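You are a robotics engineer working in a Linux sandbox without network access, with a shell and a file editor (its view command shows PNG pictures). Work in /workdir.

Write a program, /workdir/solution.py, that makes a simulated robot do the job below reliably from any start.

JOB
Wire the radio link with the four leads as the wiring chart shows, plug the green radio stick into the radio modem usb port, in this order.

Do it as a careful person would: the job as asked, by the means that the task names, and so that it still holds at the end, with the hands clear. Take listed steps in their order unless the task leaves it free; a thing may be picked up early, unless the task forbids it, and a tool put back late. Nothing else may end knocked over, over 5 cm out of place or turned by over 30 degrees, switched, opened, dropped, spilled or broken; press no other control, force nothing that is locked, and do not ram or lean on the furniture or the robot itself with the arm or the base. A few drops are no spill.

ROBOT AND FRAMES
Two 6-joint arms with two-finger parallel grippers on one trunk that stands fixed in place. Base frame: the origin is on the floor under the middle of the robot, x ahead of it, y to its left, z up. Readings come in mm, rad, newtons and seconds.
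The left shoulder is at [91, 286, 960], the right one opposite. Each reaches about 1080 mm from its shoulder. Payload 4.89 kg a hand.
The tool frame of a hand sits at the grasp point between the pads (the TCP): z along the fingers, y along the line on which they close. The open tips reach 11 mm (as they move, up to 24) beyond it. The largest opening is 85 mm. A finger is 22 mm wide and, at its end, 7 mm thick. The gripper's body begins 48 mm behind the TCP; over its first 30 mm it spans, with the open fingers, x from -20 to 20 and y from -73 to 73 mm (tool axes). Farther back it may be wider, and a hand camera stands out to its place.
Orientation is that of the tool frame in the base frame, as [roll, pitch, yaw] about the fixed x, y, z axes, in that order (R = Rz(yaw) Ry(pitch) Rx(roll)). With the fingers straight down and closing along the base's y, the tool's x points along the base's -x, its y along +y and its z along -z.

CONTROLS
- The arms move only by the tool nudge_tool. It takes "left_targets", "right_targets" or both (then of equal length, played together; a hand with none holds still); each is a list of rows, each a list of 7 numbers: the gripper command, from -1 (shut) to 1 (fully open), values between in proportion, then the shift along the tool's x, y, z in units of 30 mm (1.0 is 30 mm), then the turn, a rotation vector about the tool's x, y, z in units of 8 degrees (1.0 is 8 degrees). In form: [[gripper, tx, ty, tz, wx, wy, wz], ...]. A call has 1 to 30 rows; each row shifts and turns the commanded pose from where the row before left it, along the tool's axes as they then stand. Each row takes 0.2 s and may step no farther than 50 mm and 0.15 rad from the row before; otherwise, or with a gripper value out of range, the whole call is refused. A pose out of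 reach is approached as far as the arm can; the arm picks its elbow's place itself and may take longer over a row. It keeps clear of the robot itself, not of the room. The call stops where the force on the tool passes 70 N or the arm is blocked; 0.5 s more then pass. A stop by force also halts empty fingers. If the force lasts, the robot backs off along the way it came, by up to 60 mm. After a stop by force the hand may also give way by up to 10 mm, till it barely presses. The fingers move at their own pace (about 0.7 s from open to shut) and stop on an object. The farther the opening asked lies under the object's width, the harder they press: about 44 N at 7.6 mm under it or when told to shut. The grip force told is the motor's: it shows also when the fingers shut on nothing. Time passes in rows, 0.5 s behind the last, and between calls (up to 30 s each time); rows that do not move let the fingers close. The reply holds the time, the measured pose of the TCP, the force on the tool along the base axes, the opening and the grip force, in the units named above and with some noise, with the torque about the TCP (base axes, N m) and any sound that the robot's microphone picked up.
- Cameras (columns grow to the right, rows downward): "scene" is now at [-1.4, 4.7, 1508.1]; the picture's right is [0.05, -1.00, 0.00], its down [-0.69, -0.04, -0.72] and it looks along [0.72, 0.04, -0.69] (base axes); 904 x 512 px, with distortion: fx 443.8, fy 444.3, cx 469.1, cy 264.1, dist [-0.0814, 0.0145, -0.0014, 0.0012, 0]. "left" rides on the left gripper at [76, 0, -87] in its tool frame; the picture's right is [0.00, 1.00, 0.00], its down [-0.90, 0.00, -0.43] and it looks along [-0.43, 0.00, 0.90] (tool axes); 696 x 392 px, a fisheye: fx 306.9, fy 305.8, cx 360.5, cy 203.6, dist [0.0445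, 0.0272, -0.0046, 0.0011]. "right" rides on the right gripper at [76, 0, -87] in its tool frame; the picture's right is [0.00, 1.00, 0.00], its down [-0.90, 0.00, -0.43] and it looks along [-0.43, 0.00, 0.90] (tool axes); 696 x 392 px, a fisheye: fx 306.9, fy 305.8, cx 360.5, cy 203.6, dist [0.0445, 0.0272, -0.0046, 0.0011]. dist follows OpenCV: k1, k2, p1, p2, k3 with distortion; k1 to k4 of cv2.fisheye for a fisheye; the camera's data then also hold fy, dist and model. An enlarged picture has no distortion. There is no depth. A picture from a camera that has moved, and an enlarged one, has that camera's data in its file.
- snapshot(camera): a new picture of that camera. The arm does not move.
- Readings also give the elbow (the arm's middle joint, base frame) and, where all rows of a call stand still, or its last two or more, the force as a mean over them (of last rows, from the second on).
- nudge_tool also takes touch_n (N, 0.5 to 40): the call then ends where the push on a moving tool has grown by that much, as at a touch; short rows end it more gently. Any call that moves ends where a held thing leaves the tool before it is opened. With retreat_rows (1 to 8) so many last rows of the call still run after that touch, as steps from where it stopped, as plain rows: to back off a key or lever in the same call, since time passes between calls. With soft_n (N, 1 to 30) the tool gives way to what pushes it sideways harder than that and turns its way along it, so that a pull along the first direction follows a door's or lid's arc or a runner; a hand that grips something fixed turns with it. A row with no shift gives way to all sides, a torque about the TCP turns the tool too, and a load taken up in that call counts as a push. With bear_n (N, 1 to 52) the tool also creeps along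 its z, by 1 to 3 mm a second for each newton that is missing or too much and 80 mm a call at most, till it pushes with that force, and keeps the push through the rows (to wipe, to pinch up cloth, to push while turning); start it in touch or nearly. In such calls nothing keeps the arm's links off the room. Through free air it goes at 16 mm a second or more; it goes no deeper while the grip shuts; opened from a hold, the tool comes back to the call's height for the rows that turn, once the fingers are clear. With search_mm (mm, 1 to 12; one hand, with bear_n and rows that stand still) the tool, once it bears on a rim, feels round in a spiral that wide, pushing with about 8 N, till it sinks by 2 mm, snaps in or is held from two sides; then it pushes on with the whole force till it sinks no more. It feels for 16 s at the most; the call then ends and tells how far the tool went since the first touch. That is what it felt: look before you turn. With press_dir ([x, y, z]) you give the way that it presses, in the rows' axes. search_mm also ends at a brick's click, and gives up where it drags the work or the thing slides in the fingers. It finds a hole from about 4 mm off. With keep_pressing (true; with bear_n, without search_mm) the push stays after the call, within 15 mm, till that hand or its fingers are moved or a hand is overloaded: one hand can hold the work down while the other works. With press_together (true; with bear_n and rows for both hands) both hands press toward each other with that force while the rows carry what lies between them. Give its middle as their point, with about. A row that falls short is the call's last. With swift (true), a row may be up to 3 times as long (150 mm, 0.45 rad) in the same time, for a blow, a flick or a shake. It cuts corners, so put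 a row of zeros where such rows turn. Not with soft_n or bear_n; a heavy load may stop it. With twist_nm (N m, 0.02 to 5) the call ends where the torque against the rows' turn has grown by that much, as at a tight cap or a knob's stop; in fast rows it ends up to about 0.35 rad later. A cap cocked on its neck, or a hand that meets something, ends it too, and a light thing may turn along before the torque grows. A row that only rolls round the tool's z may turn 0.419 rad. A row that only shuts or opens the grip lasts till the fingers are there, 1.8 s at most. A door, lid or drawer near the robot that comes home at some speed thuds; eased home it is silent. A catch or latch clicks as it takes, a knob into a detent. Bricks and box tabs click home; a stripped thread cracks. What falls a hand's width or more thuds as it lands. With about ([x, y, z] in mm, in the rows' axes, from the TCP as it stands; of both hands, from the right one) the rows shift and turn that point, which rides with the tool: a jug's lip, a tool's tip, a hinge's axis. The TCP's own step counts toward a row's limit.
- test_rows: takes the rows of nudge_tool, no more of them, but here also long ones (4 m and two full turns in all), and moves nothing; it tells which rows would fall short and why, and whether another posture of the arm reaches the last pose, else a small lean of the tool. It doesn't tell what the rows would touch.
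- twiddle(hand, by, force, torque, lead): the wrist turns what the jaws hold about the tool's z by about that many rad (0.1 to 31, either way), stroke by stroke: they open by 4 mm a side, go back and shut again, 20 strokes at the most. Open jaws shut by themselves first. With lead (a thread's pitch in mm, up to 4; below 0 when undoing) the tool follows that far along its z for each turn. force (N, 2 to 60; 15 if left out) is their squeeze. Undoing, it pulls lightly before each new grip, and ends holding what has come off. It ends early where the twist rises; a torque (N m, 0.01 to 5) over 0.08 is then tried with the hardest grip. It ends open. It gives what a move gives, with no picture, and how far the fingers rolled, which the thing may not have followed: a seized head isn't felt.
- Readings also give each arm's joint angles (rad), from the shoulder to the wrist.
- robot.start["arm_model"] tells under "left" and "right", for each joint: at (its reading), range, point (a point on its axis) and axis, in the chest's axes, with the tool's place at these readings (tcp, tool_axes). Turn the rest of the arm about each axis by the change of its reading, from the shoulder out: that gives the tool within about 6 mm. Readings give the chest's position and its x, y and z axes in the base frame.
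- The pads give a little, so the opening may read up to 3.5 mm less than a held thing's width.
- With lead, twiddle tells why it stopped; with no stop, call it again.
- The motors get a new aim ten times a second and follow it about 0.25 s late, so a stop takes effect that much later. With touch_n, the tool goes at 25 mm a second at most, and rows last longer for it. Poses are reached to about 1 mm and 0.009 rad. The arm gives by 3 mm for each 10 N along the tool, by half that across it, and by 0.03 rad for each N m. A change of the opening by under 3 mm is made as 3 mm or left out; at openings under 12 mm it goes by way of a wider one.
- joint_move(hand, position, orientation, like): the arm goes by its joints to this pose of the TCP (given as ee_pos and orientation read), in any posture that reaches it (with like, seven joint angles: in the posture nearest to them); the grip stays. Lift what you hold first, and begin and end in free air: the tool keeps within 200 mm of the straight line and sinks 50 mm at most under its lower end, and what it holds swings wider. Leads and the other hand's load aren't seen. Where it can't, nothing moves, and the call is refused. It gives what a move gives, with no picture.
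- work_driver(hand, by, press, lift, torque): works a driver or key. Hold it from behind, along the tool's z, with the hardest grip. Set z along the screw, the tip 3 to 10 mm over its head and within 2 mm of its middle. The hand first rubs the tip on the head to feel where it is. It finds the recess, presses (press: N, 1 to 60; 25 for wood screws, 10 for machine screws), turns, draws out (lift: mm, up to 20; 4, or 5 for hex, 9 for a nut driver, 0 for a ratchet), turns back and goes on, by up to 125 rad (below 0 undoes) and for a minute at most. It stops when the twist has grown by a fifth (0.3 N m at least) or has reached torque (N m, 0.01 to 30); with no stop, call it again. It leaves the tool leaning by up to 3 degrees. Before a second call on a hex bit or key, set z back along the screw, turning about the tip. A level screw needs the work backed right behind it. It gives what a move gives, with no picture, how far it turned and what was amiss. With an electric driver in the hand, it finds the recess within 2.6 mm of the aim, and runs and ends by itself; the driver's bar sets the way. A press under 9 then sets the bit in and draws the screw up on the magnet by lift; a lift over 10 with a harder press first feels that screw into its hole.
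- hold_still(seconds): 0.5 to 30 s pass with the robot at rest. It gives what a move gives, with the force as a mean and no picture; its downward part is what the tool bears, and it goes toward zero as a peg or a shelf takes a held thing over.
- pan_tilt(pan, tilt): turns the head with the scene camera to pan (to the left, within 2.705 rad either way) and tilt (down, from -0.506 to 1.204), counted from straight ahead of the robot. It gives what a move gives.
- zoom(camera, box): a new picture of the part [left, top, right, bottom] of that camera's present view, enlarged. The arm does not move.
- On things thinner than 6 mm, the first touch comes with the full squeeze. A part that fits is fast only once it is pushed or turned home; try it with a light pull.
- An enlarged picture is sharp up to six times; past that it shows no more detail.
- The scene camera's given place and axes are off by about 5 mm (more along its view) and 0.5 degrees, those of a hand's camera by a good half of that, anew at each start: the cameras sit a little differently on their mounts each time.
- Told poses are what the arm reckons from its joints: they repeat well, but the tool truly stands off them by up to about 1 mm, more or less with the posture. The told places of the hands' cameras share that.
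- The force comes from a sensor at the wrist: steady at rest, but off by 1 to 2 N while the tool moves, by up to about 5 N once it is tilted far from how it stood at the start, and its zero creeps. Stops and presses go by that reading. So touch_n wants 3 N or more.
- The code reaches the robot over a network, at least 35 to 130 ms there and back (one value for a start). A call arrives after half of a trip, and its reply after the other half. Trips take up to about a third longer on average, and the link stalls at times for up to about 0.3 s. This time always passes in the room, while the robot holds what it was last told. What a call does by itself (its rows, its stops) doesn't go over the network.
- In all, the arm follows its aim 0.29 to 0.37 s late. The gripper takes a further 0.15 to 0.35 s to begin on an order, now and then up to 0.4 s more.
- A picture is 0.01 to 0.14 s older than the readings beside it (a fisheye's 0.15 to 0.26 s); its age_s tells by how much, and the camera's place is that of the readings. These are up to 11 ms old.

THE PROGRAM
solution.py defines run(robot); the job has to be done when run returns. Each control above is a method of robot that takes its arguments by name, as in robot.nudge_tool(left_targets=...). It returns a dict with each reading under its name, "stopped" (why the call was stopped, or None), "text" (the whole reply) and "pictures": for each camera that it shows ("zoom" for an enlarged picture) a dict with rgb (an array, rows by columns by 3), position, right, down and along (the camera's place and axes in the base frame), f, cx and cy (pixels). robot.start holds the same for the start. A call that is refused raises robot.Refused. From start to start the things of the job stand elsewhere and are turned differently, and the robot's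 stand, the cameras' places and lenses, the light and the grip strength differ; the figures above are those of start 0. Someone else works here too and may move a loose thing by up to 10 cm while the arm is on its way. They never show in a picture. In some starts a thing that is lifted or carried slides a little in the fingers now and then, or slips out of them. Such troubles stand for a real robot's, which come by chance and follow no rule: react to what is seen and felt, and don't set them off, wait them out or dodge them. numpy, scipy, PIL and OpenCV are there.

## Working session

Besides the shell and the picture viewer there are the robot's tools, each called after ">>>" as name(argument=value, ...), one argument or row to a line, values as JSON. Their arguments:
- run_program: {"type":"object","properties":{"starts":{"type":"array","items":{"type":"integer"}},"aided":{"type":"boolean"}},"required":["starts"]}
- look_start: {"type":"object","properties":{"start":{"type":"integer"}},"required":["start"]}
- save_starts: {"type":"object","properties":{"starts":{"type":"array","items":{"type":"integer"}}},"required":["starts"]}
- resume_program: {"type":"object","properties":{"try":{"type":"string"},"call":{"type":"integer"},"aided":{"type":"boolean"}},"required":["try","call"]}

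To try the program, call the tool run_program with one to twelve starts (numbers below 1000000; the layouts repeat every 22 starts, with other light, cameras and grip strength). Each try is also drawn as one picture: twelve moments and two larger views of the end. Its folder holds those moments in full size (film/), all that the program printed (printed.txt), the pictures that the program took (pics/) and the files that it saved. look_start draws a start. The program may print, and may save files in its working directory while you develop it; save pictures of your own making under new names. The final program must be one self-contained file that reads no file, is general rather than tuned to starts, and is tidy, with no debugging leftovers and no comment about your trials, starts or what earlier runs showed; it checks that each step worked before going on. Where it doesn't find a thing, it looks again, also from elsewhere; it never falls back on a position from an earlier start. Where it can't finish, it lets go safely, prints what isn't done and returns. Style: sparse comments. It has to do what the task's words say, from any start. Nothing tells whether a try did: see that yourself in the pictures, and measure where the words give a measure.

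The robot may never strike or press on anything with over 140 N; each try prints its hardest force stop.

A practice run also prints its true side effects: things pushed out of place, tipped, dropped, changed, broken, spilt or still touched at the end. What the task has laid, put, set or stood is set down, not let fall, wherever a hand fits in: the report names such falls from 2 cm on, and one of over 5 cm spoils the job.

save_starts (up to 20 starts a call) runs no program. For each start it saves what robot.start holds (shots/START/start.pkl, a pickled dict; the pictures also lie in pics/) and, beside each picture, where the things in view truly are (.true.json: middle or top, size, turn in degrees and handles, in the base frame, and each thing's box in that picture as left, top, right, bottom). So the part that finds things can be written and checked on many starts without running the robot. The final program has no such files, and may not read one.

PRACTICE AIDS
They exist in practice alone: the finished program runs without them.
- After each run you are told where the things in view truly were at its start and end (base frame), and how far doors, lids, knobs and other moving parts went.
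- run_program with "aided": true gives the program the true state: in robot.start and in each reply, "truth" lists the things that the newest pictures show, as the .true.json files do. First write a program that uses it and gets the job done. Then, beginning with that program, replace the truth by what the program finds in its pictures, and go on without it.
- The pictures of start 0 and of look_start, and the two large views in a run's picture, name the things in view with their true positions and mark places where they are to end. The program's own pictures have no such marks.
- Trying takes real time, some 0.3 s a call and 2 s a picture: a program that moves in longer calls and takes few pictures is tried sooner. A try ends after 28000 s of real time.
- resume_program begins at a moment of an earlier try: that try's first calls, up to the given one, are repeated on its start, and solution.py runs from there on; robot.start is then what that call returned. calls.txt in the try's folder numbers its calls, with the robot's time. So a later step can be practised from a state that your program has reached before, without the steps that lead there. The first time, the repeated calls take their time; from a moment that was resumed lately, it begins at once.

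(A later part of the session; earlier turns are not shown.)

```bash
cd /workdir && cat src/a_geom.py src/b_bench.py src/c_arm.py
```

```text
"""Wire the radio link as its chart shows, then plug in the radio stick."""
import functools
import heapq
import itertools

import cv2
import numpy as np
from scipy import ndimage, optimize, sparse
from scipy.sparse.csgraph import dijkstra
from scipy.spatial.transform import Rotation

UP = np.array([0.0, 0.0, 1.0])


class Trouble(Exception):
    """A step did not work out."""


def unit(heading):
    return np.array([np.cos(heading), np.sin(heading), 0.0])


def wrap(angle):
    return (angle + np.pi) % (2 * np.pi) - np.pi


def rot(vector):
    return cv2.Rodrigues(np.asarray(vector, float))[0]


def rotvec(matrix):
    return Rotation.from_matrix(matrix).as_rotvec()


class Pose:
    def __init__(self, p, R=np.eye(3)):
        self.p, self.R = np.array(p, float), R

    @staticmethod
    def level(p, heading):
        return Pose(p, rot(UP * heading))

    @property
    def heading(self):
        return np.arctan2(self.R[1, 0], self.R[0, 0])

    def __call__(self, points):
        return np.asarray(points, float) @ self.R.T + self.p

    def __mul__(self, other):
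        return Pose(self(other.p), self.R @ other.R)

    def inv(self):
        return Pose(-self.R.T @ self.p, self.R.T)

    def shifted(self, by):
        return Pose(self.p + by, self.R)

    def varied(self, six):
        return self * Pose(six[:3], rot(six[3:]))


class View:
    """A picture with its camera; mount corrects the camera's told place."""

    def __init__(self, picture, mount=np.zeros(6)):
        self.rgb = np.asarray(picture["rgb"])
        u, _, v = np.linalg.svd(np.column_stack([picture[k] for k in ("right", "down", "along")]))
        self.told = Pose(picture["position"], u @ v)
        self.pose = self.told.varied(mount)
        self.focal = np.array([picture["f"], picture.get("fy", picture["f"])])
        self.centre = np.array([picture["cx"], picture["cy"]])
        self.model = picture.get("model")
        self.dist = picture.get("dist")

    def project(self, points, pose=None):
        x, y, z = np.moveaxis((pose or self.pose).inv()(points), -1, 0)
        if self.model == "fisheye":
            r = np.hypot(x, y) + 1e-9
            t = np.arctan2(r, z)
            s = t * np.polyval([*self.dist[3::-1], 1], t * t) / r
            a, b = x * s, y * s
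        else:
            z = np.maximum(z, 1e-3)
            a, b = np.clip(x / z, -9, 9), np.clip(y / z, -9, 9)
            if self.model:
                k1, k2, p1, p2, k3 = self.dist
                r2 = np.minimum(a * a + b * b, 2.5)
                s = np.polyval([k3, k2, k1, 1], r2)
                a, b = (a * s + 2 * p1 * a * b + p2 * (r2 + 2 * a * a),
                        b * s + 2 * p2 * a * b + p1 * (r2 + 2 * b * b))
        return np.stack([a, b], -1) * self.focal + self.centre

    def inside(self, pixels, margin=1):
        size = np.array(self.rgb.shape[1::-1])
        return ((pixels >= margin) & (pixels < size - 1 - margin)).all(-1)

    def sample(self, points, image=None):
        """Values of the picture at a 2-d array of points, and which of them it shows."""
        uv = self.project(points).astype(np.float32)
        image = self.rgb if image is None else image
        values = cv2.remap(image, uv[..., 0], uv[..., 1], cv2.INTER_LINEAR, borderMode=cv2.BORDER_REPLICATE)
        return values, self.inside(uv)


def grid(xs, ys, zs):
    return np.squeeze(np.stack(np.meshgrid(xs, ys, zs, indexing="ij"), -1)).astype(float)


def log_colour(rgb, blur):
    return np.log(cv2.GaussianBlur(rgb.astype(np.float32), (0, 0), blur) + 8)


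def resample(line, step):
    lengths = np.r_[0, np.cumsum(np.linalg.norm(np.diff(line, axis=0), axis=1))]
    at = np.linspace(0, lengths[-1], max(2, round(lengths[-1] / step) + 1))
    return np.column_stack([np.interp(at, lengths, column) for column in np.transpose(line)])


def cheapest_path(cost, ends, length):
    """The cells of a cheap way between two ends across a grid of costs, drawn out towards the given length."""
    index = np.arange(cost.size).reshape(cost.shape)
    cells = np.column_stack(np.unravel_index(index.ravel(), cost.shape))
    pairs = [(index[:-1], index[1:]), (index[:, :-1], index[:, 1:]),
             (index[:-1, :-1], index[1:, 1:]), (index[:-1, 1:], index[1:, :-1])]
    a, b = (np.concatenate([part.ravel() for part in side]) for side in zip(*pairs))

    def graph(a, b, weight):
        return sparse.csr_matrix((weight * np.linalg.norm(cells[a] - cells[b], axis=1), (a, b)), (cost.size,) * 2)

    total, trees = 0, []
    for end in ends:
        root = index[tuple(np.clip(np.int32(end), 0, np.subtract(cost.shape, 1)))]
        spent, before = dijkstra(graph(a, b, (cost.flat[a] + cost.flat[b]) / 2), False, root, True)
        reached = np.flatnonzero(before >= 0)
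        total += spent + 12 * abs(dijkstra(graph(reached, before[reached], 1), False, root) - length / 2)
        trees.append(before)
    halves = [[total.argmin()], [total.argmin()]]
    for half, before in zip(halves, trees):
        while before[half[-1]] >= 0:
            half.append(before[half[-1]])
    return cells[halves[0][::-1] + halves[1][1:]]


def disc(radius):
    return cv2.getStructuringElement(cv2.MORPH_ELLIPSE, (2 * radius + 1,) * 2)

# The bench frame: x into the devices (their faces at 0), y to the left, z up from the bench top.
DEVICE_DEPTH, DEVICE_HEIGHT, PORT_HEIGHT = 90.0, 80.0, 40.0
DEVICES = (  # middle, width, colour, ports from left to right
    (359.8, 100.0, (52, 54, 57), (("12V", "barrel", 22), ("24V", "barrel", -22))),
    (227.0, 126.0, (222, 222, 220), (("DC", "barrel", 41), ("USB", "usb", 0), ("LAN", "network", -41))),
    (61.5, 164.0, (86, 92, 99), (("1", "network", 60), ("2", "network", 20),
                                  ("3", "network", -20), ("4", "network", -60))),
    (-90.3, 100.0, (45, 94, 100), (("NET", "network", 22), ("TRIG", "jack", -22))),
    (-208.3, 98.0, (180, 172, 149), (("IN", "jack", 22), ("OUT", "jack", -22))),
)
PORTS = {name: (np.array([0.0, middle + y, PORT_HEIGHT]), kind, colour)
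         for middle, _, colour, ports in DEVICES for name, kind, y in ports}
MOUTHS = {"network": (13.0, 9.0), "usb": (13.0, 5.4), "barrel": (6.5,), "jack": (4.5,)}
USUAL_BENCH_HEIGHT, BENCH_COLOUR = 740.0, (145, 145, 147)


def guess_benches(view, count=8):
    """Places where the picture shows the colours of the row of devices, the best first."""
    cell, reach = 8.0, 53
    xs, ys = np.arange(-220, 1650, cell), np.arange(-1100, 1100, cell)
    image = log_colour(view.rgb, 1.5)
    spots = []
    for x, z, light in ((-25.0, 0.0, None), (0.0, 26.0, 0), (28.0, DEVICE_HEIGHT, 20)):
        values, seen = view.sample(grid(xs, ys, USUAL_BENCH_HEIGHT + z), image)
        values = np.where(seen[..., None], values, 0)
        for (middle, width, colour, _), k in itertools.product(DEVICES, (-0.36, 0.36)):
            colour = np.float32(BENCH_COLOUR) if light is None else np.float32(colour) + light
            spots.append((values, [x, middle + width * k, 0], np.log(colour + 8)))
    found = []
    for heading in np.radians(np.arange(-81, 82, 3)):
        errors = []
        for values, point, colour in spots:
            i, j = np.round(rot(UP * heading) @ point / cell).astype(int)[:2] + reach
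            errors.append(values[i:i + len(xs) - 2 * reach, j:j + len(ys) - 2 * reach] - colour)
        errors = np.array(errors)
        errors -= np.sort(errors, axis=0)[10:-10].mean(0)
        grey = errors.mean(-1)
        miss = (grey / 0.25) ** 2 + ((errors - grey[..., None]) ** 2).sum(-1) / 0.1 ** 2
        score = np.exp(-miss / 2).mean(0)
        i, j = np.unravel_index(score.argmax(), score.shape)
        found.append((score[i, j], xs[i + reach], ys[j + reach], heading))
    return [Pose.level([x, y, USUAL_BENCH_HEIGHT], heading) for _, x, y, heading in sorted(found)[:-count - 1:-1]]


def locate_bench(view):
    """The bench's frame as the scene camera has it, or None."""
    for bench in guess_benches(view):
        view.pose = view.told
        for reach in (24, 8, 4):
            pixels = find_ports(view, bench, reach)
            if len(pixels) < 3:
                break
            bench, mounts, error = fit_bench(bench, [("scene", view, pixels)])
            view.pose = view.told.varied(mounts["scene"])
        trace("bench guess", bench.p, np.degrees(bench.heading), len(pixels))
        if len(pixels) >= 6 and error < 1.2:
            return bench
    return None


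def port_pattern(name, cell, blur):
    _, kind, colour = PORTS[name]
    mouth = np.array(MOUTHS[kind]) / 2
    y, z = np.meshgrid(np.arange(-round(11 / cell), round(11 / cell) + 1) * cell,
                       np.arange(-round(8 / cell), round(8 / cell) + 1) * cell)
    out = np.hypot(y, z) - mouth[0] if len(mouth) == 1 else np.maximum(abs(y) - mouth[0], abs(z) - mouth[1])
    hole, ring = np.clip(0.5 - out / cell, 0, 1), np.clip(0.5 - (out - 0.7) / cell, 0, 1)
    pattern = 28 * hole + 165 * (ring - hole) + np.mean(colour) * (1 - ring)
    return cv2.GaussianBlur(pattern.astype(np.float32), (0, 0), blur / cell)


def port_match(view, bench, name, reach, cell):
    """How well the port's pattern fits at each shift on its face."""
    middle = PORTS[name][0]
    away = np.linalg.norm(bench(middle) - view.pose.p)
    pattern = port_pattern(name, cell, max(0.25, 0.7 * away / view.focal[0]))
    n = round(reach / cell)
    rows, columns = (np.arange(-n - k // 2, n + k // 2 + 1) * cell for k in pattern.shape)
    points = np.swapaxes(grid(0, middle[1] + columns, middle[2] + rows), 0, 1)
    face, seen = view.sample(bench(points), view.rgb.mean(-1, dtype=np.float32))
    match = cv2.matchTemplate(face, pattern, cv2.TM_CCOEFF_NORMED)
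    hidden = cv2.matchTemplate(np.float32(~seen), np.ones_like(pattern), cv2.TM_CCORR) > 0.5
    return np.where(hidden, 0, match)


def find_ports(view, bench, reach, names=PORTS):
    """Pixels of the ports that are seen within reach (mm) of where the bench puts them."""
    shift, near = np.zeros(3), min(reach, 5.0)
    if reach > near:
        total = sum(np.maximum(port_match(view, bench, name, reach, 0.5), 0) ** 2 for name in names)
        total = ndimage.gaussian_filter(ndimage.maximum_filter(total, 5), 2)
        i, j = np.unravel_index(total.argmax(), total.shape)
        shift = bench.R @ (np.array([0, j, i]) - np.array([0, 1, 1]) * (len(total) // 2)) * 0.5
    bench, cell, pixels = bench.shifted(shift), 0.25, {}
    for name in names:
        match = port_match(view, bench, name, near, cell)
        i, j = np.unravel_index(match.argmax(), match.shape)
        if match[i, j] > 0.7 and 0 < min(i, j) and max(i, j) < len(match) - 1:
            fine = [(a - c) / (2 * (a - 2 * b + c) - 1e-9) for a, b, c in (match[i, j - 1:j + 2], match[i - 1:i + 2, j])]
            offset = np.array([0, j + fine[0] - len(match) // 2, i + fine[1] - len(match) // 2]) * cell
            pixels[name] = view.project(bench(PORTS[name][0] + offset))
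    return pixels


def fit_bench(bench, sightings, finger_offsets={}):
    """Adjusts the bench and the cameras' mounts to sightings (camera, view, ports' pixels)."""
    cameras = sorted({camera for camera, _, _ in sightings})
    doubt = {"scene": [6] * 3 + [0.01] * 3, "left": [3] * 3 + [0.005] * 3, "right": [3] * 3 + [0.005] * 3}
    spread = np.concatenate([[200, 200, 30, 0.3]] + [doubt[c] for c in cameras])
    base = np.r_[bench.p, bench.heading, np.zeros(6 * len(cameras))]

    def misses(x):
        x = base + x * spread
        frame, out = Pose.level(x[:3], x[3]), []
        for camera, view, pixels in sightings:
            k = 4 + 6 * cameras.index(camera)
            points = frame([PORTS[name][0] for name in pixels])
            mm = np.linalg.norm(points - view.told.p, axis=1, keepdims=True) / view.focal[0]
            out.append((view.project(points, view.told.varied(x[k:k + 6])) - list(pixels.values())) * mm)
        return np.concatenate(out).ravel()

    def cost(x):
        e = misses(x) / 0.3
        _, down, along = CAMERA.inv()(FINGER_MIDDLE)
        fingers = [(x * spread)[4 + 6 * k:10 + 6 * k] @ [1, 0, 0, 0, along, -down] + finger_offsets[c]
                   for k, c in enumerate(cameras) if c in finger_offsets]
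        return np.r_[e / (1 + (e / 2) ** 2) ** 0.25, np.divide(fingers, 0.1), x]

    best = optimize.least_squares(cost, np.zeros(len(base))).x
    x = base + best * spread
    mounts = {c: x[4 + 6 * k:10 + 6 * k] for k, c in enumerate(cameras)}
    return Pose.level(x[:3], x[3]), mounts, np.sqrt(np.mean(misses(best) ** 2))


STILL = [0.0] * 6
GIVE = 0.27  # mm for each newton on a leaning hand
FINGER_MIDDLE = np.array([11.0, 0.0, -8.0])
CAMERA = Pose([76.4, 0, -87.3], np.array([[0, -0.902, -0.431], [1, 0, 0], [0, -0.431, 0.902]]))


def tool_axes(heading, lean):
    """Fingers down, leaning towards the heading and closing across it."""
    return rot(UP * heading) @ rot([0, np.pi - lean, 0])


class Arm:
    def __init__(self, robot, side):
        self.robot, self.side, self.opening = robot, side, 85.0
        self.reply = robot.start
        self.aim, self.popped = self.pose, False
        self.joints = list(robot.start[side + "_joint angles"])
        model = robot.start["arm_model"][side]
        point, axis, tcp = (np.array(model[k]) for k in ("point", "axis", "tcp"))
        self.base = point[0] + robot.start["chest position"]
        self.upper, self.fore = (np.linalg.norm(np.cross(point[j] - point[i], axis[1])) for i, j in ((1, 3), (3, 4)))
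        self.wrist = abs((point[6] - point[5]) @ axis[5])
        self.hand = abs((tcp - point[5]) @ axis[6])
        self.offset = (point[6] - point[0]) @ axis[1]

    @property
    def pose(self):
        return Pose(self.reply[self.side + "_ee_pos"],
                    Rotation.from_euler("xyz", self.reply[self.side + "_orientation"]).as_matrix())

    @property
    def gap(self):
        return self.reply[self.side + "_finger_gap"]

    @property
    def squeeze(self):
        return self.reply[self.side + "_gripper_force"]

    @property
    def force(self):
        return np.array(self.reply[self.side + "_wrist_force"])

    def heard(self, sound):
        return any("heard" in line and sound in line for line in self.reply["text"].split("\n"))

    def posture(self, pose):
        """Reach to spare (mm), the arm's azimuth, the roll of its last joint, and points along its links."""
        centre = pose.p - self.hand * pose.R[:, 2] - self.base
        radius = max(np.hypot(*centre[:2]), 1.0)
        azimuth = np.arctan2(centre[1], centre[0]) - np.arcsin(np.clip(self.offset / radius, -1, 1))
        out, across = unit(azimuth), unit(azimuth + np.pi / 2)
        link = np.cross(pose.R[:, 2], across)
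        link /= np.linalg.norm(link)
        roll = np.arctan2(-pose.R[:, 1] @ link, -pose.R[:, 0] @ link)
        side = self.offset * across
        wrist = centre - self.wrist * link - side
        span = np.linalg.norm(wrist)
        rise = np.arctan2(wrist[2], wrist @ out) + np.arccos(
            np.clip((span ** 2 + self.upper ** 2 - self.fore ** 2) / (2 * span * self.upper), -1, 1))
        elbow = self.upper * (np.cos(rise) * out + np.sin(rise) * UP)
        points = self.base + np.array([side, elbow + side, elbow, wrist, wrist - 0.2 * side, wrist + side, centre])
        spare = min(self.upper + self.fore + 4 - span, wrist @ out - 60, span - 168, (3.0 - abs(roll)) * 100)
        return spare, azimuth, roll, points

    def call(self, rows, **options):
        grip = float(np.clip(self.opening / 42.5 - 1, -1, 1))
        rows = [[grip, *map(float, row)] for row in rows]
        self.reply = self.robot.nudge_tool(**{self.side + "_targets": rows}, **options)
        self.popped |= self.heard("pop")
        for row in np.array(rows):
            self.aim = self.aim.varied(np.r_[row[1:4] * 30, row[4:] * np.radians(8)])
        if options.get("bear_n") and not self.reply["stopped"]:
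            self.aim = self.pose.shifted(-GIVE * self.force)
        elif self.reply["stopped"] or np.any(np.array(rows)[:, 1:]) and np.linalg.norm(self.aim.p - self.pose.p) > 4:
            self.aim = self.pose
        trace("   ", self.side, len(rows), "t", self.reply["time_s"], self.pose.p, "F", self.force, "gap", self.gap,
              (self.reply["stopped"] or "")[:110], *[l for l in self.reply["text"].split("\n") if "heard" in l])
        return self.reply["stopped"]

    def rows(self, poses, step):
        """Rows that lead through the poses, turning the way round that the last joint allows."""
        rows, at = [], self.aim
        for goal in poses:
            legs = [goal]
            swing, roll = np.subtract(self.posture(goal)[1:3], self.posture(at)[1:3])
            if abs(roll) > 2.0:
                legs.insert(0, Pose((at.p + goal.p) / 2, rot(UP * (swing + roll) / 2) @ at.R))
            for leg in legs:
                shift, turn = leg.p - at.p, rotvec(at.R.T @ leg.R)
                n = int(max(np.linalg.norm(shift) / step, np.linalg.norm(turn) / min(0.13, step / 200))) + 1 if step else 1
                for _ in range(n):
                    rows.append(np.r_[at.R.T @ shift / n / 30, turn / n / np.radians(8)])
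                    at = Pose(at.p + shift / n, at.R @ rot(turn / n))
        return rows

    def can_follow(self, poses):
        rows = [[0.0, *map(float, row)] for row in self.rows(poses, None)]
        text = self.robot.test_rows(**{self.side + "_targets": rows})["text"]
        trace("test", self.side, text[:200])
        return "fall short" not in text

    def follow(self, poses, step=40.0, **options):
        """Moves through the poses; tells why it stopped short, or None."""
        rows = self.rows(poses, step)
        for part in np.array_split(rows, -(-len(rows) // 30)):
            stopped = self.call(part, **options)
            if stopped:
                return stopped
        return None

    def move(self, *poses, step=40.0, exact=False):
        stopped = self.follow(poses, step)
        goal = poses[-1]
        miss = goal.p - self.pose.p
        if not stopped and np.linalg.norm(miss) > (0.6 if exact else 4):
            stopped = self.follow([Pose(self.aim.p + miss, goal.R)], step)
        if stopped or np.linalg.norm(goal.p - self.pose.p) > 5:
            raise Trouble(f"the {self.side} hand did not get where it was sent")

    def jump(self, pose):
        """Goes to the pose by the joints, in a posture like that of the start."""
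        self.reply = self.robot.joint_move(hand=self.side, position=list(pose.p), like=self.joints,
                                           orientation=list(Rotation.from_matrix(pose.R).as_euler("xyz")))
        self.aim = self.pose

    def fingers(self, opening):
        self.opening = opening
        self.call([STILL])
```

```bash
cd /workdir && cat src/d_hand.py src/e_plugs.py
```

```text
BENCH_FRONT, BENCH_BACK, BENCH_RIGHT, BENCH_LEFT = -300.0, 200.0, -335.0, 535.0
DEVICE_BOXES = [((0, m - w / 2, 0), (DEVICE_DEPTH, m + w / 2, h)) for (m, w, _, _), h in zip(DEVICES, (75, 80, 80, 80, 80))]
ROW_LEFT, ROW_RIGHT = DEVICE_BOXES[0][1][1], DEVICE_BOXES[-1][0][1]
FURNITURE = [((172, -160, 94), (260, 411, 420)), ((172, -120, 0), (260, 368, 420)),  # the chart and its posts
             ((-330, 563, -800), (260, 1100, 112)), ((40, 600, 0), (260, 1100, 270)),  # the drawer unit and its bins
             ((210, -2000, -800), (400, 2000, 2000))]  # the wall
OBSTACLES = np.array(DEVICE_BOXES + FURNITURE, float)


def corners(low, high):
    return np.array(list(itertools.product(*zip(low, high))), float)


def tip_length(gap):
    """How far the fingertips reach beyond the TCP."""
    return np.sqrt(57.5 ** 2 - (gap / 2 - 5.7) ** 2) - 33.2


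def solid(*ends):
    """A six-sided solid from its two ends, each as (half its size along x, least y, most y, z)."""
    return np.array([[[(x, y, z) for x in (-w, w)] for y in (y0, y1)] for w, y0, y1, z in ends], float)


def finger_parts(gap):
    """The fingers, their links and the palm in the tool frame."""
    g, t, wide, knuckle = gap / 2, tip_length(gap), 62.5 + 0.135 * gap, -63 - 0.27 * gap
    half = [solid((11, g, g + 7.5, t), (11, g, g + 7.5, t - 38)),
            solid((8, g, g + 14, t - 6), (8, g, g + 15.5, t - 38)),
            solid((13.5, g + 3, g + 20, t - 38), (13.5, g + 6, g + 32, t - 48)),
            solid((13.5, g + 16, g + 32, t - 48), (13.5, wide - 16, wide, knuckle + 2)),
            solid((13.5, 30, wide, knuckle + 2), (13.5, 30, wide, knuckle - 8)),
            solid((19.5, g + 1, g + 14, t - 38), (19.5, 6, 20, -80)),
            solid((20, 0, 22, -48), (20, 0, 44, -84)), solid((20, 0, 44, -84), (20, 0, 40, -105))]
    return half + [part * [1, -1, 1] for part in half]


@functools.lru_cache
def hand_points(gap):
    """Points all over the hand: the fingers, the round body, the camera on its bracket and the block opposite."""
    body = [solid((38.5, 0, 0, -104), (38.5, 0, 0, -200)) @ rot(UP * turn) for turn in np.arange(6) * np.pi / 6]
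    extras = [corners(*box).reshape(2, 2, 2, 3) for box in
              (((68, -12, -118), (100, 12, -84)), ((38, -6, -128), (70, 6, -104)), ((-56, -20, -122), (-30, 20, -83)))]
    blend = np.linspace([1, 0], [0, 1], 5)
    points = np.einsum("ai,bj,ck,nijkx->nabcx", blend, blend, blend[::2], finger_parts(gap) + body + extras)
    return np.unique(points.reshape(-1, 3).round(1), axis=0)


def clearance(points):
    """Least distance from points of the bench frame to the devices and the furniture."""
    beyond = np.maximum(OBSTACLES[:, None, 0] - points, points - OBSTACLES[:, None, 1])
    return (np.linalg.norm(np.maximum(beyond, 0), axis=-1) + np.minimum(beyond.max(-1), 0)).min()


def fill_hull(mask, pixels):
    hull = cv2.convexHull(np.float32(np.clip(pixels, -20000, 20000)).reshape(-1, 2))
    cv2.fillConvexPoly(mask, np.int32(np.round(hull * 16)), 1, shift=4)


def hand_mask(view, gap):
    """Where a hand camera's picture shows the hand itself."""
    mask = np.zeros(view.rgb.shape[:2], np.uint8)
    tool = view.told * CAMERA.inv()
    for part in finger_parts(gap):
        fill_hull(mask, view.project(tool(part.reshape(-1, 3))))
    return mask



def finger_offset(view, tool):
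    """How far to the side a hand camera's data put the middle between the open fingers."""
    ys = np.arange(-350, 351) * 0.2
    faces, _ = view.sample(tool(FINGER_MIDDLE + grid(0, ys, np.arange(-15, 13, 0.5))))
    edges = abs(ndimage.gaussian_filter1d(np.log(faces.mean(-1) + 8), 1.5, axis=0, order=1))
    edges = np.median(edges, axis=1) * (abs(ys) > 36)
    return (np.convolve(edges, edges)[640:761].argmax() - 60) * 0.1

CORD_LENGTH, CORD_RADIUS = 340.0, 2.4


def rings(*stations):
    """Points on a round thing along x, given as pairs (x, radius)."""
    turn = np.arange(16) * np.pi / 8
    return np.concatenate([np.c_[np.full(16, x), r * np.cos(turn), r * np.sin(turn)] for x, r in stations])


class Shape:
    """A plug in its own frame: the origin in the middle of its body, x towards its nose."""

    def __init__(self, body, rounding, nose, tail):
        self.half = np.array(body) / 2
        front = self.half[0]
        self.tip, self.end = front + nose[0], -front - tail[-1][0]
        ball = np.array([v for v in itertools.product((-1, 0, 1), repeat=3) if any(v)], float)
        ball *= rounding / np.linalg.norm(ball, axis=1, keepdims=True)
        self.body = (corners(rounding - self.half, self.half - rounding)[:, None] + ball).reshape(-1, 3)
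        self.nose = corners((front, -nose[1] / 2, -nose[2] / 2), (self.tip, nose[1] / 2, nose[2] / 2))
        self.tail = rings(*[(-front - x, radius) for x, radius in tail])
        self.cord = rings((self.end + 1, CORD_RADIUS), (self.end - 9, CORD_RADIUS))


BOOT, ANTENNA = ((0, 5.2), (10.2, 3.05)), ((0, 4.5), (22.6, 4.5), (24, 3))
NETWORK = Shape((31.7, 16, 15), 1.6, (13, 12, 8), BOOT)
SHAPES = {"blue": NETWORK, "yellow": NETWORK,
          "red": Shape((31.4, 15.9, 15), 3.3, (14, 3.5, 3.5), BOOT),
          "black": Shape((31.4, 15.75, 14.8), 3.3, (10, 5.5, 5.5), BOOT),
          "green": Shape((44, 20, 16), 2.6, (12, 12, 4.5), ANTENNA)}
LEADS, KEYED = ("black", "yellow", "blue", "red"), ("yellow", "blue")


def seat(colour, port):
    return Pose(PORTS[port][0] - [SHAPES[colour].half[0], 0, 0])


def tints(image):
    """From a logarithmic picture, for each colour one that rises by about 1 from the bench to that colour."""
    r, g, b = np.moveaxis(image, -1, 0)
    return {"blue": (b - np.maximum(r, g)) / 0.42, "red": (r - np.maximum(g, b)) / 0.85,
            "yellow": (np.minimum(r, g) - b) / 0.8, "green": (g - np.maximum(r, b)) / 0.5,
            "black": -np.maximum(np.maximum(r, g), b)}


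def colour_maps(view, bench):
    """For each colour a picture that is about 1 on things of that colour and 0 elsewhere."""
    scale = view.focal[0] * max(-view.pose.R[2, 2], 0.4) / (view.pose.p[2] - bench.p[2])
    image = log_colour(view.rgb, float(np.clip(0.25 * scale, 0.6, 1.3)))
    top = grid(np.arange(BENCH_FRONT, 150, 4), np.arange(BENCH_RIGHT, BENCH_LEFT, 4), 0)
    values, seen = view.sample(bench(top), image)
    seen &= ~behind_devices(bench.inv()(view.pose.p), top)
    values = values[seen] if seen.sum() > 30 else image.reshape(-1, 3)
    tint = values - values.mean(1, keepdims=True)
    grey = np.linalg.norm(tint - np.median(tint, axis=0), axis=1) < 0.15
    maps = tints(image - np.float32(np.median(values[grey] if grey.any() else values, axis=0)))
    dark = maps.pop("black")
    small = cv2.resize(dark, None, fx=min(1, 0.5 / scale), fy=min(1, 0.5 / scale), interpolation=cv2.INTER_AREA)
    around = cv2.morphologyEx(small, cv2.MORPH_OPEN, disc(11))
    around = cv2.resize(cv2.GaussianBlur(np.maximum(around, -0.15), (0, 0), 2), dark.shape[::-1])
    maps["black"] = (dark - around - 0.4) / 0.5 - 2 * np.clip(np.max(list(maps.values()), axis=0) - 0.3, 0, 1)
    return {name: np.clip(value, 0, 1.3).astype(np.float32) for name, value in maps.items()}


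def behind_devices(eye, points):
    """Which points of the bench frame are hidden from eye by a device."""
    hidden = np.zeros(points.shape[:-1], bool)
    way = np.where(abs(points - eye) < 1e-6, 1e-6, points - eye)
    for low, high in np.array(DEVICE_BOXES):
        a, b = (low - 2 - eye) / way, (high + 2 - eye) / way
        hidden |= np.minimum(a, b).max(-1) < np.minimum(np.maximum(a, b).min(-1), 1)
    return hidden


class Plan:
    """Colour maps of the bench top as seen from above, in cells of 1 mm."""

    def __init__(self, low, high):
        self.low = np.array(low, float)
        self.points = grid(np.arange(low[0], high[0]), np.arange(low[1], high[1]), 0)
        self.source = np.full(self.points.shape[:2], -1)
        self.high = {name: np.zeros(self.source.shape, np.float32) for name in SHAPES}
        self.flat = {name: np.zeros(self.source.shape, np.float32) for name in SHAPES}
        self.eyes = []
        self.views = []  # DEBUG

    def add(self, view, bench, hidden, radius=np.inf):
        """Enters what the view shows within radius of the point under the camera."""
        maps, eye = colour_maps(view, bench), bench.inv()(view.pose.p)
        self.views.append(view)  # DEBUG
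        for layer, height in ((self.flat, 2.5), (self.high, 7.5)):
            points = self.points + UP * height
            covered, seen = view.sample(bench(points), hidden)
            seen &= (covered == 0) & ~behind_devices(eye, points) & (np.linalg.norm((points - eye)[..., :2], axis=-1) < radius)
            for name in layer:
                layer[name][seen] = view.sample(bench(points), maps[name])[0][seen]
            x, y = self.points[..., 0], self.points[..., 1]
            layer["black"][(x < BENCH_FRONT + 2) | (y < BENCH_RIGHT + 2) | (y > BENCH_LEFT - 4)
                           | (x > -3) & (y > ROW_RIGHT - 3) & (y < ROW_LEFT + 3)] = 0
        self.source[seen] = len(self.eyes)
        self.eyes.append(eye)

    def read(self, layer, points):
        return ndimage.map_coordinates(layer, np.moveaxis(points[..., :2] - self.low, -1, 0), order=1, mode="nearest")

    def outline(self, colour, at, heading, size=45):
        """Weights that favour the plug's own outline and disfavour a band around it."""
        shape, frame = SHAPES[colour], Pose.level([*at, 7.5], heading)
        inner, spared = (np.zeros((2 * size + 1,) * 2, np.uint8) for _ in range(2))
        tails = [] if colour == "green" else [(inner, shape.tail), (inner, shape.cord)]
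        stub = rings((shape.end, 3), (shape.end - 18, 9))
        eye = self.eyes[int(self.read(self.source, at[None])[0])]
        for mask, part in [(inner, shape.body), (spared, stub), (spared, shape.nose), *tails]:
            ray = frame(part) - eye
            flat = eye + ray * ((7.5 - eye[2]) / ray[:, 2:])
            fill_hull(mask, flat[:, 1::-1] - at[::-1] + size)
        band = (cv2.dilate(inner, np.ones((9, 9), np.uint8)) > 0) & (inner == 0) & (spared == 0)
        core = cv2.erode(inner, np.ones((3, 3), np.uint8))
        return np.float32(core / max(core.sum(), 1) - band / band.sum()), inner

    def find(self, colour, count):
        """Up to count plugs of a colour as (fit, pose in the bench frame), the clearest first."""
        pad = 60
        image = np.pad(np.minimum(self.high[colour], 1), pad)
        if colour == "black":
            others = np.uint8(np.max([self.high[name] for name in SHAPES if name != colour], axis=0) > 0.5)
            shade = cv2.dilate(cv2.morphologyEx(others, cv2.MORPH_OPEN, disc(5)), disc(11))
            image *= np.pad(1 - np.float32(0.5) * shade, pad, constant_values=1)
        cords = np.pad(cv2.dilate(np.minimum(self.high["black" if colour == "green" else colour], 1), disc(4)), pad)
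        blobs, found = cv2.GaussianBlur(image, (0, 0), 5), []
        for _ in range(count + 4):
            i, j = np.unravel_index(blobs.argmax(), blobs.shape)
            if blobs[i, j] < 0.4:
                break
            at, best = self.low + [i - pad, j - pad], None
            for heading in np.radians(np.arange(0, 360, 10)):
                weights, inner = self.outline(colour, at, heading)
                match = cv2.matchTemplate(image[i - 55:i + 56, j - 55:j + 56], weights, cv2.TM_CCORR)
                a, b = np.unravel_index(match.argmax(), match.shape)
                fit = rank = match[a, b]
                behind = [i + a - 10, j + b - 10] - np.outer(np.arange(32, 46), unit(heading)[:2])
                rank += 0.2 * ndimage.map_coordinates(cords, behind.T, order=1).mean()
                if best is None or rank > best[0]:
                    best = rank, fit, heading, i + a - 10, j + b - 10, inner
            _, fit, heading, a, b, inner = best
            cv2.circle(blobs, (int(j), int(i)), 11, 0, -1)
            if fit > 0.35:
                found.append((fit, Pose.level([*(self.low + [a - pad, b - pad]), SHAPES[colour].half[2]], heading)))
                for layer in (image, blobs):
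                    layer[a - 45:a + 46, b - 45:b + 46] *= 1 - cv2.dilate(inner, np.ones((3, 3), np.uint8))
        return sorted(found, key=lambda f: -f[0])[:count]

    def cord(self, colour, plugs):
        """The middle line of the cord between two plugs, in steps of 5 mm."""
        own = cv2.GaussianBlur(np.minimum(self.flat[colour], 1), (0, 0), 1.2)
        others = cv2.dilate(np.max([self.flat[name] for name in LEADS if name != colour], axis=0), disc(2))
        crossing = (others > 0.5) & (cv2.dilate(own, disc(7)) > 0.5)
        cost = 1 + 25 * np.clip(1 - own / 0.8, 0, 1) ** 2 * np.where(crossing, 0.35, 1)
        ends = [plug([SHAPES[colour].end, 0, 0])[:2] for plug in plugs]
        path = cheapest_path(cost[::2, ::2], (ends - self.low + 1) / 2, 0.52 * CORD_LENGTH) * 2.0 + self.low
        return resample(ndimage.gaussian_filter1d(resample(path, 1), 4, axis=0, mode="nearest"), 5)


def contour(view, colour, pose, hidden):
    """Points of the plug (its own frame) on its visible outline, their normals in the picture, and which are black."""
    shape = SHAPES[colour]
    parts = [shape.body, shape.tail]
    covers = {"green": [], "black": [shape.cord, shape.nose]}.get(colour, [shape.cord])
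    scale = view.focal[0] / np.linalg.norm(pose.p - view.pose.p)
    hulls = [cv2.convexHull(np.float32(view.project(pose(part)))) for part in parts + covers]
    found = [np.zeros((0, 6))]
    for k, part in enumerate(parts):
        pixels = view.project(pose(part))
        ring = cv2.convexHull(np.float32(pixels), returnPoints=False).ravel()
        lengths = np.r_[0, np.cumsum(np.linalg.norm(pixels[np.roll(ring, -1)] - pixels[ring], axis=1))]
        for s in np.arange(0, lengths[-1], 0.8 * scale):
            n = np.searchsorted(lengths, s, "right") - 1
            a, b, w = ring[n], ring[(n + 1) % len(ring)], (s - lengths[n]) / (lengths[n + 1] - lengths[n])
            pixel, edge = pixels[a] * (1 - w) + pixels[b] * w, pixels[b] - pixels[a]
            normal = np.array([edge[1], -edge[0]]) / np.linalg.norm(edge)
            normal *= np.sign(normal @ (pixel - pixels.mean(0)))
            beside = pixel + normal * scale
            if view.inside(beside) and not hidden[int(beside[1]), int(beside[0])] and all(
                    cv2.pointPolygonTest(h, tuple(map(float, pixel)), True) < -0.7 * scale
                    for m, h in enumerate(hulls) if m != k):
                found.append(np.r_[part[a] * (1 - w) + part[b] * w, normal, colour == "black" or colour == "green" and k])
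    found = np.vstack(found)
    return found[:, :3], found[:, 3:5], found[:, 5:] > 0, scale


def edge_lines(view, images, colour, pose, hidden, reach):
    """The outline's points and normals, and how sharp an edge lies at each step (mm) along the normals."""
    points, normals, black, scale = contour(view, colour, pose, hidden)
    steps = np.arange(-round(reach * 10), round(reach * 10) + 1) * 0.1
    line = view.project(pose(points))[:, None] + steps[:, None] * scale * normals[:, None]
    tint, shade = (ndimage.map_coordinates(images[name], [line[..., 1], line[..., 0]], order=1, mode="nearest")
                   for name in (colour, "black"))
    values = np.where(black, -np.exp(-shade) / np.exp(-shade).mean(1, keepdims=True), tint)
    blur = max(2.0, 7 / scale)
    fall = -3.5 * blur * ndimage.gaussian_filter1d(values, blur, axis=1, order=1, mode="nearest")
    return points, normals / scale, steps, np.where(black, np.maximum(fall, -0.5 * fall) / 0.3, fall / 0.5)


def fit_plug(view, colour, start, spread, hidden, least):
    """Lays the plug's outline on the picture's edges, within spread of start.

    Gives the pose and the share of the outline that matches, counting it as at least so many points long.
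    """
    images = tints(log_colour(view.rgb, 0.7))
    spread, x, share = np.array(spread, float), np.zeros(6), 0.0

    def shifts(x, points, normals, pose):
        return ((view.project(start.varied(x * spread)(points)) - view.project(pose(points))) * normals).sum(1)

    loosest = np.argsort(spread * [1, 1, 1, 8, 25, 25])[-3:]
    for span in (1.0, 0.25):
        pose = start.varied(x * spread)
        points, normals, steps, sharp = edge_lines(view, images, colour, pose, hidden, 14 * span)
        if len(points) < 15:
            return start, 0.0
        sharp = ndimage.maximum_filter1d(np.clip(sharp, 0, 1), 13 if span == 1 else 7, axis=1)
        slopes = np.array([shifts(x + 0.05 * np.eye(6)[k], points, normals, pose) / 0.05 for k in loosest])
        trials = grid(*[np.linspace(-span, span, 19 if span == 1 else 11)] * 3).reshape(-1, 3)
        index = np.clip(np.round((trials @ slopes - steps[0]) * 10).astype(int), 0, len(steps) - 1)
        score = sharp[np.arange(len(points)), index].mean(1) - 0.02 * ((trials + x[loosest]) ** 2).sum(1)
        x[loosest] += trials[score.argmax()]
    for reach in (1.6, 1.0, 0.8):
        pose = start.varied(x * spread)
        points, normals, steps, sharp = edge_lines(view, images, colour, pose, hidden, reach + 0.4)
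        k = (sharp * np.maximum(1 - 0.6 * (steps / reach) ** 2, 0)).argmax(1)
        good = sharp[np.arange(len(k)), k] > 0.35
        if good.sum() < 12:
            return pose, 0.0

        def misses(x):
            return shifts(x, points[good], normals[good], pose) - steps[k[good]]

        def cost(x):
            e = misses(x) / (0.25 * reach)
            return np.r_[0.5 * e / np.sqrt(1 + e * e / 2), 2 * x]

        x = optimize.least_squares(cost, x).x
        share = (abs(misses(x)) < 0.5).sum() / max(len(points), least)
    return start.varied(x * spread), share
```

```bash
cd /workdir && cat src/f_cell.py src/g_leads.py
```

```text
SURVEY = {  # the port row's y, the hand's heading and its lean in degrees
    "left": ((300, 0, 10), (230, 35, 40), (200, -35, 40), (60, -20, 15), (60, 0, 45)),
    "right": ((-150, 0, 10), (-120, -35, 40), (-60, 35, 40), (40, 20, 15), (40, 0, 45)),
}


class Cell:
    """The robot at its bench. Poses are in the bench frame unless they come from an arm."""

    def __init__(self, robot):
        self.robot = robot
        self.arms = {side: Arm(robot, side) for side in ("left", "right")}
        self.pictures = dict(robot.start["pictures"])
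        self.mounts = {camera: np.zeros(6) for camera in self.pictures}
        self.offsets = {side: finger_offset(View(self.pictures[side]), arm.pose) for side, arm in self.arms.items()}
        self.sightings, self.homes, self.bench = [], {}, None
        self.plugged = {}

    def where(self, arm):
        return self.bench.inv() * arm.pose

    def reach(self, arm, tool):
        """Millimetres to spare when the arm holds its hand there."""
        spare, _, _, links = arm.posture(self.bench * tool)
        links = self.bench.inv()(links)
        return min(spare, 90 - links[:, 0].max(), clearance(links[3:]) - 45)

    def room(self, arm, tools, gap):
        """The least distance of the hand from the devices and the furniture; negative if it is out of reach."""
        if not all(self.reach(arm, tool) > 8 for tool in tools):
            return -np.inf
        return min(clearance(tool(hand_points(gap))) for tool in tools)

    def move(self, arm, *tools, **options):
        arm.move(*(self.bench * tool for tool in tools), **options)

    def travel(self, arm, goal):
        """Takes the empty hand to goal over everything that is on the bench, with the other one at home."""
        for other in self.arms.values():
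            if other is not arm:
                self.go_home(other)
        self.hop(arm, goal)

    def hop(self, arm, goal):
        start, points = self.where(arm), hand_points(round(arm.opening))
        turn = rotvec(start.R.T @ goal.R)
        floor = min(start.p[2], goal.p[2], 70) if np.linalg.norm(goal.p - start.p) < 120 else 90
        for height in (floor, 130, 170, 240):
            a, b = (Pose([*p.p[:2], max(p.p[2], height)], p.R) for p in (start, goal))
            way = [Pose(a.p + (b.p - a.p) * t, a.R @ rot(turn * t)) for t in np.linspace(0, 1, 25)]
            room = [clearance(p(points)) for p in way]
            if min(room) >= min(15, room[0] - 1, room[-1] - 1):
                break
        self.move(arm, a, b, goal)

    def go_home(self, arm):
        home = self.homes[arm.side]
        if np.linalg.norm(arm.pose.p - home.p) > 10:
            try:
                self.hop(arm, self.bench.inv() * home)
            except Trouble:
                arm.follow([arm.pose.shifted(UP * max(170 - self.where(arm).p[2], 10))])
                arm.jump(home)

    def find_home(self, arm):
        """A place for the hand that leaves the bench in the scene camera's view and the arm off the wall."""
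        for azimuth in np.radians(np.arange(30, -41, -5)) * (1 if arm.side == "left" else -1):
            home = Pose(arm.base + 370 * unit(azimuth) + arm.offset * unit(azimuth + np.pi / 2) + 170 * UP,
                        tool_axes(azimuth, 0))
            if self.bench.inv()(arm.posture(home)[3])[:, 0].max() < 70:
                break
        return home

    def look(self, camera, points=None):
        """A new picture, enlarged to just show the points if there are any."""
        if points is None:
            self.pictures[camera] = self.robot.snapshot(camera=camera)["pictures"][camera]
            return View(self.pictures[camera], self.mounts[camera])
        whole = View(self.pictures[camera], self.mounts[camera])
        if camera in self.arms:
            whole.pose = (self.arms[camera].pose * CAMERA).varied(self.mounts[camera])
        pixels, size = whole.project(self.bench(points)), whole.rgb.shape[1::-1]
        low = np.clip(pixels.min(0), 0, np.subtract(size, 40))
        high = np.clip(pixels.max(0), low + 39, np.subtract(size, 1))
        reply = self.robot.zoom(camera=camera, box=[int(v) for v in (*low, *high)])
        keep(reply)
        return View(reply["pictures"]["zoom"], self.mounts[camera])

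    def note_ports(self, camera, view):
        """Improves the bench's place and the camera's mount by the ports in the view."""
        names = [name for name, (point, _, _) in PORTS.items()
                 if camera == "scene" or np.linalg.norm(self.bench(point) - view.pose.p) < 330]
        known = any(camera == sighting[0] for sighting in self.sightings)
        pixels = find_ports(view, self.bench, 8 if known else 26, names) if names else {}
        trace("ports", camera, len(pixels))
        if len(pixels) >= 2:
            self.sightings.append((camera, view, pixels))
            self.bench, mounts, _ = fit_bench(self.bench, self.sightings, self.offsets)
            self.mounts.update(mounts)

    def scene_views(self):
        for arm in self.arms.values():
            self.go_home(arm)
        return [self.look("scene", corners((BENCH_FRONT - 80, y, 0), (20, y + 320, PORT_HEIGHT + 15)))
                for y in np.linspace(BENCH_RIGHT - 10, BENCH_LEFT - 310, 3)]

    def plugged_mask(self, view):
        mask = np.zeros(view.rgb.shape[:2], np.uint8)
        for port, colour in self.plugged.items():
            fill_hull(mask, view.project(self.bench(PORTS[port][0] + corners((-45, -12, -11), (0, 12, 11)))))
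        return mask

    def overview(self):
        plan = Plan((BENCH_FRONT - 100, BENCH_RIGHT - 40), (BENCH_BACK, BENCH_LEFT + 25))
        for view in sorted(self.scene_views(), key=lambda view: view.focal[0]):
            plan.add(view, self.bench, self.plugged_mask(view))
        show(plan, self)
        return plan

    def look_down(self, plan, x, y):
        """Adds to the plan what a hand's camera sees from above this place."""
        for lean, arm in itertools.product((0.0, 0.3, 0.6), self.arms.values()):
            axes = tool_axes(0, lean)
            tool = Pose([x, y, 0] - axes @ (CAMERA.p + 290 * CAMERA.R[:, 2]), axes)
            if self.room(arm, [tool], 85) > 15:
                arm.opening = 85.0
                self.travel(arm, tool)
                view = self.look(arm.side)
                plan.add(view, self.bench, hand_mask(view, arm.gap) | self.plugged_mask(view), 330)
                show(plan, self)
                return

    def survey(self):
        """Finds the bench and adjusts all three cameras on its ports."""
        self.bench = locate_bench(View(self.pictures["scene"]))
        for pan, tilt in ((0.15, 0.8), (0.6, 0.8), (-0.3, 0.8)):
            if self.bench is None:
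                self.robot.pan_tilt(pan=pan, tilt=tilt)
                self.bench = locate_bench(self.look("scene"))
        if self.bench is None:
            raise Trouble("the devices of the radio link were not found")
        self.homes = {side: self.find_home(arm) for side, arm in self.arms.items()}
        for side, arm in self.arms.items():
            arm.move(self.homes[side])
        self.note_ports("scene", self.look("scene"))
        for view in self.scene_views():
            self.note_ports("scene", view)
        for side, arm in self.arms.items():
            for y, heading, lean in SURVEY[side]:
                axes = tool_axes(*np.radians([heading, lean]))
                tool = Pose([0, y, PORT_HEIGHT] - axes @ (CAMERA.p + 220 * CAMERA.R[:, 2]), axes)
                if self.reach(arm, tool) > 15:
                    self.travel(arm, tool)
                    self.note_ports(side, self.look(side))
            if sum(side == sighting[0] for sighting in self.sightings) < 2:
                raise Trouble(f"the {side} hand's camera did not see the ports")
        trace("bench", self.bench.p, np.degrees(self.bench.heading), *[np.r_[m[:3], m[3:] * 1000] for m in self.mounts.values()])


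OPEN, NARROW, PINCH_OPEN = 38.0, 28.0, 20.0
LAID_WIDTH, LAID_END, LAID_TILT, HOME_SLACK = 124.0, -268.0, 0.72, 24.0
SLOTS = range(int(BENCH_RIGHT) + 75, int(BENCH_LEFT) - 70, 10)


def plug_discs(colour, plug):
    """The plug as discs (x, y, radius) on the bench."""
    shape = SHAPES[colour]
    xs = np.arange(shape.end + 3, shape.tip - 2, 4)
    return np.c_[plug(np.outer(xs, [1, 0, 0]))[:, :2], np.where(abs(xs) < shape.half[0] - 3, shape.half[1], 5)]


def loop_discs(ports):
    """Where the cord of a lead that is plugged in at both ends hangs."""
    left, right = (PORTS[port][0][1] for port in ports)
    line = [(0, left), (-150, left), (-180, (left + right) / 2), (-150, right), (0, right)]
    line = resample(np.array(line), 5)
    return np.c_[line, np.full(len(line), 6)]


def finger_room(discs, point, heading, opening):
    """How far the discs keep from the open fingers and what lies between them."""
    local = abs((discs[:, :2] - point[:2]) @ rot(UP * heading)[:2, :2]) - [11, opening / 2 + 8]
    return np.min(np.linalg.norm(np.maximum(local, 0), axis=1) + np.minimum(local.max(1), 0) - discs[:, 2], initial=99)


class Lead:
    """A loose lead; its cord runs anticlockwise from the first plug to the second."""

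    def __init__(self, plan, colour, plugs):
        self.colour, self.plugs, self.cord = colour, plugs, plan.cord(colour, plugs)
        if cv2.contourArea(np.float32(self.cord), True) < 0:
            self.plugs, self.cord = plugs[::-1], self.cord[::-1]
        self.shown = plan.read(ndimage.maximum_filter(np.minimum(plan.flat[colour], 1), 3), self.cord)
        self.cord_discs = np.c_[self.cord, np.full(len(self.cord), CORD_RADIUS)]
        self.plug_discs = [plug_discs(colour, plug) for plug in self.plugs]
        self.discs = np.concatenate([self.plug_discs[0][::-1], self.cord_discs, self.plug_discs[1]])
        self.span = (self.discs[:, 1] - self.discs[:, 2]).min(), (self.discs[:, 1] + self.discs[:, 2]).max()

    def touching(self, other):
        """Which of the discs touch the other lead."""
        apart = np.linalg.norm(self.discs[:, None, :2] - other.discs[:, :2], axis=-1)
        return (apart < self.discs[:, None, 2] + other.discs[:, 2]).any(1)

    def hidden_by(self, plan, other):
        """How much of the lead's middle line shows the other's colour where they meet."""
        line = resample(np.c_[self.discs[:, :2], self.touching(other)], 1)
        line = line[line[:, 2] > 0.3]
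        own, others = (np.minimum(plan.read(plan.flat[lead.colour], line), 1) for lead in (self, other))
        return np.maximum(others - own, 0).sum()

    def pinches(self, discs, failures):
        """Places to take the cord as (point, heading, length of the longer side), the nearest to its middle first."""
        found, n = [], len(self.cord)
        for k in range(11, n - 11):
            way = self.cord[k + 2] - self.cord[k - 2]
            heading, near = np.arctan2(way[1], way[0]), 5.0 * min(k, n - 1 - k)
            around = np.concatenate([discs, *self.plug_discs, self.cord_discs[:k - 6], self.cord_discs[k + 7:]])
            room = max(finger_room(around, self.cord[k] + off * unit(heading + np.pi / 2)[:2], heading, PINCH_OPEN) - abs(off) / 2
                       for off in (-4, 0, 4))
            side, shown = max(CORD_LENGTH - near, CORD_LENGTH / 2), self.shown[k - 3:k + 4].min()
            doubt = 3 * max(8 - room, 0) + 150 * (room < 1) + 500 * max(0.6 - shown, 0)
            doubt += sum(6 * max(30 - np.linalg.norm(self.cord[k] - point[:2]), 0) for point in failures)
            if shown > 0.2 and room > -8:
                found.append((side + doubt, np.r_[self.cord[k], CORD_RADIUS], heading, side))
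        return [f[1:] for f in sorted(found, key=lambda f: f[0])]

    def ready(self, home, discs):
        """Whether it lies in front of its ports with both plugs free to be taken."""
        for k, plug in enumerate(self.plugs):
            around = np.concatenate([discs, self.plug_discs[1 - k], self.cord_discs[6:-6]])
            if abs(plug.heading) > 1.0 or finger_room(around, plug.p, plug.heading, NARROW) < 2:
                return False
        return home - 115 < self.span[0] and self.span[1] < home + 115 and abs(np.mean(self.span) - home) < 45


def pinch(point, heading, tilt=0.0):
    """The tool's pose with a cord at point, running along heading between the ends of the pads."""
    axes = rot([0, -tilt, 0]) @ tool_axes(heading, 0)
    return Pose(point - axes[:, 2] * (tip_length(5) - CORD_RADIUS), axes)


def cord_path(cell, arm, way, heading):
    """Poses that take a pinched cord along a way of (point, tilt), tilting more where the reach is short, or None."""
    tools = []
    for point, least in way:
        tilts = np.arange(least, max(min(0.01 * point[2], 0.8), least + 0.01), 0.07)
        tools.append(next((tool for tool in (pinch(point, heading, tilt) for tilt in tilts)
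                           if cell.reach(arm, tool) > 14), None))
        if tools[-1] is None:
            return None
    return tools if cell.room(arm, tools[::2] + tools[-1:], PINCH_OPEN) > 8 else None


def hanging_height(cell, side):
    return side + (95 if cell.plugged else 65)


def lifting(cell, lead, point, side):
    """An arc up and over the plugs, so that they leave the bench without being dragged."""
    over = np.mean([plug.p for plug in lead.plugs], axis=0)
    over = np.array([np.clip(over[0], BENCH_FRONT + 70, -60), np.clip(over[1], SLOTS[0], SLOTS[-1]), point[2]])
    arc = [over + (point - over) * np.cos(u) + UP * side * np.sin(u) for u in np.linspace(0, np.pi / 2, 9)]
    return [(point, 0) for point in arc + [np.r_[over[:2], hanging_height(cell, side)]]]


def laying(cell, slot, side, cramped=0):
    """An arc down and towards the robot; the hand tilts along with the lead, which would else stay bent."""
    end = np.array([min(LAID_END + 12 * cramped, -40 - side), slot, CORD_RADIUS + 7.5])
    arc = [(end + [(side - 20) * (1 - np.sin(u)), 0, (side - 3) * np.cos(u)], (LAID_TILT - 0.06 * cramped) * u / (np.pi / 2))
           for u in np.linspace(0, np.pi / 2, 9)]
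    return [(np.r_[arc[0][0][:2], hanging_height(cell, side)], 0)] + arc


def sorting(spans, covers, homes, ready, slots, blocked):
    """The shortest list of moves (colour, slot) that leaves each lead by itself in front of its ports, or None.

    covers lists pairs (upper, lower); slots tells where a lead can go, by its colour or by the slot it was laid in.
    """
    colours = list(spans)

    def astray(state):
        return sum(colour not in ready if slot is None else abs(slot - homes[colour]) > HOME_SLACK
                   for colour, slot in zip(colours, state))

    start, count, done = (None,) * len(colours), itertools.count(), set()
    queue = [(0, 0, 0, start, [])]
    while queue and len(done) < 20000:
        _, _, cost, state, moves = heapq.heappop(queue)
        if not astray(state):
            return moves
        if state in done:
            continue
        done.add(state)
        places = dict(zip(colours, state))
        for k, colour in enumerate(colours):
            taken = blocked + [spans[c] if s is None else (s - LAID_WIDTH / 2 - 6, s + LAID_WIDTH / 2 + 6)
                               for c, s in places.items() if c != colour]
            free = [s for s in slots[colour if places[colour] is None else places[colour]]
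                    if all(s + LAID_WIDTH / 2 < low or s - LAID_WIDTH / 2 > high for low, high in taken)]
            edges = [s for s in free if s - SLOTS.step not in free or s + SLOTS.step not in free]
            covered = sum(places[top] is None and places[colour] is None for top, under in covers if under == colour)
            for slot in set(edges + sorted(free, key=lambda s: abs(s - homes[colour]))[:1]):
                after = state[:k] + (slot,) + state[k + 1:]
                spent = cost + 1 + 6 * covered + 0.008 * min(abs(slot - homes[colour]), HOME_SLACK)
                heapq.heappush(queue, (spent + astray(after), next(count), spent, after, moves + [(colour, slot)]))
    return None


def gathering(spans, covers, ready, slots, blocked):
    """Where the leads lie too far spread to be sorted: the move that takes up the most room and covers the least."""
    moves = []
    for colour, (low, high) in spans.items():
        taken = np.array(blocked + [span for c, span in spans.items() if c != colour] + [(0, 0)])
        covered = sum(under == colour for _, under in covers)
        for slot in slots[colour]:
            overlap = np.minimum(taken[:, 1], slot + LAID_WIDTH / 2) - np.maximum(taken[:, 0], slot - LAID_WIDTH / 2)
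            moves.append((np.maximum(overlap, 0).sum() + 400 * covered + 200 * (colour in ready) - (high - low), colour, slot))
    return [min(moves)[1:]] if moves else None
```

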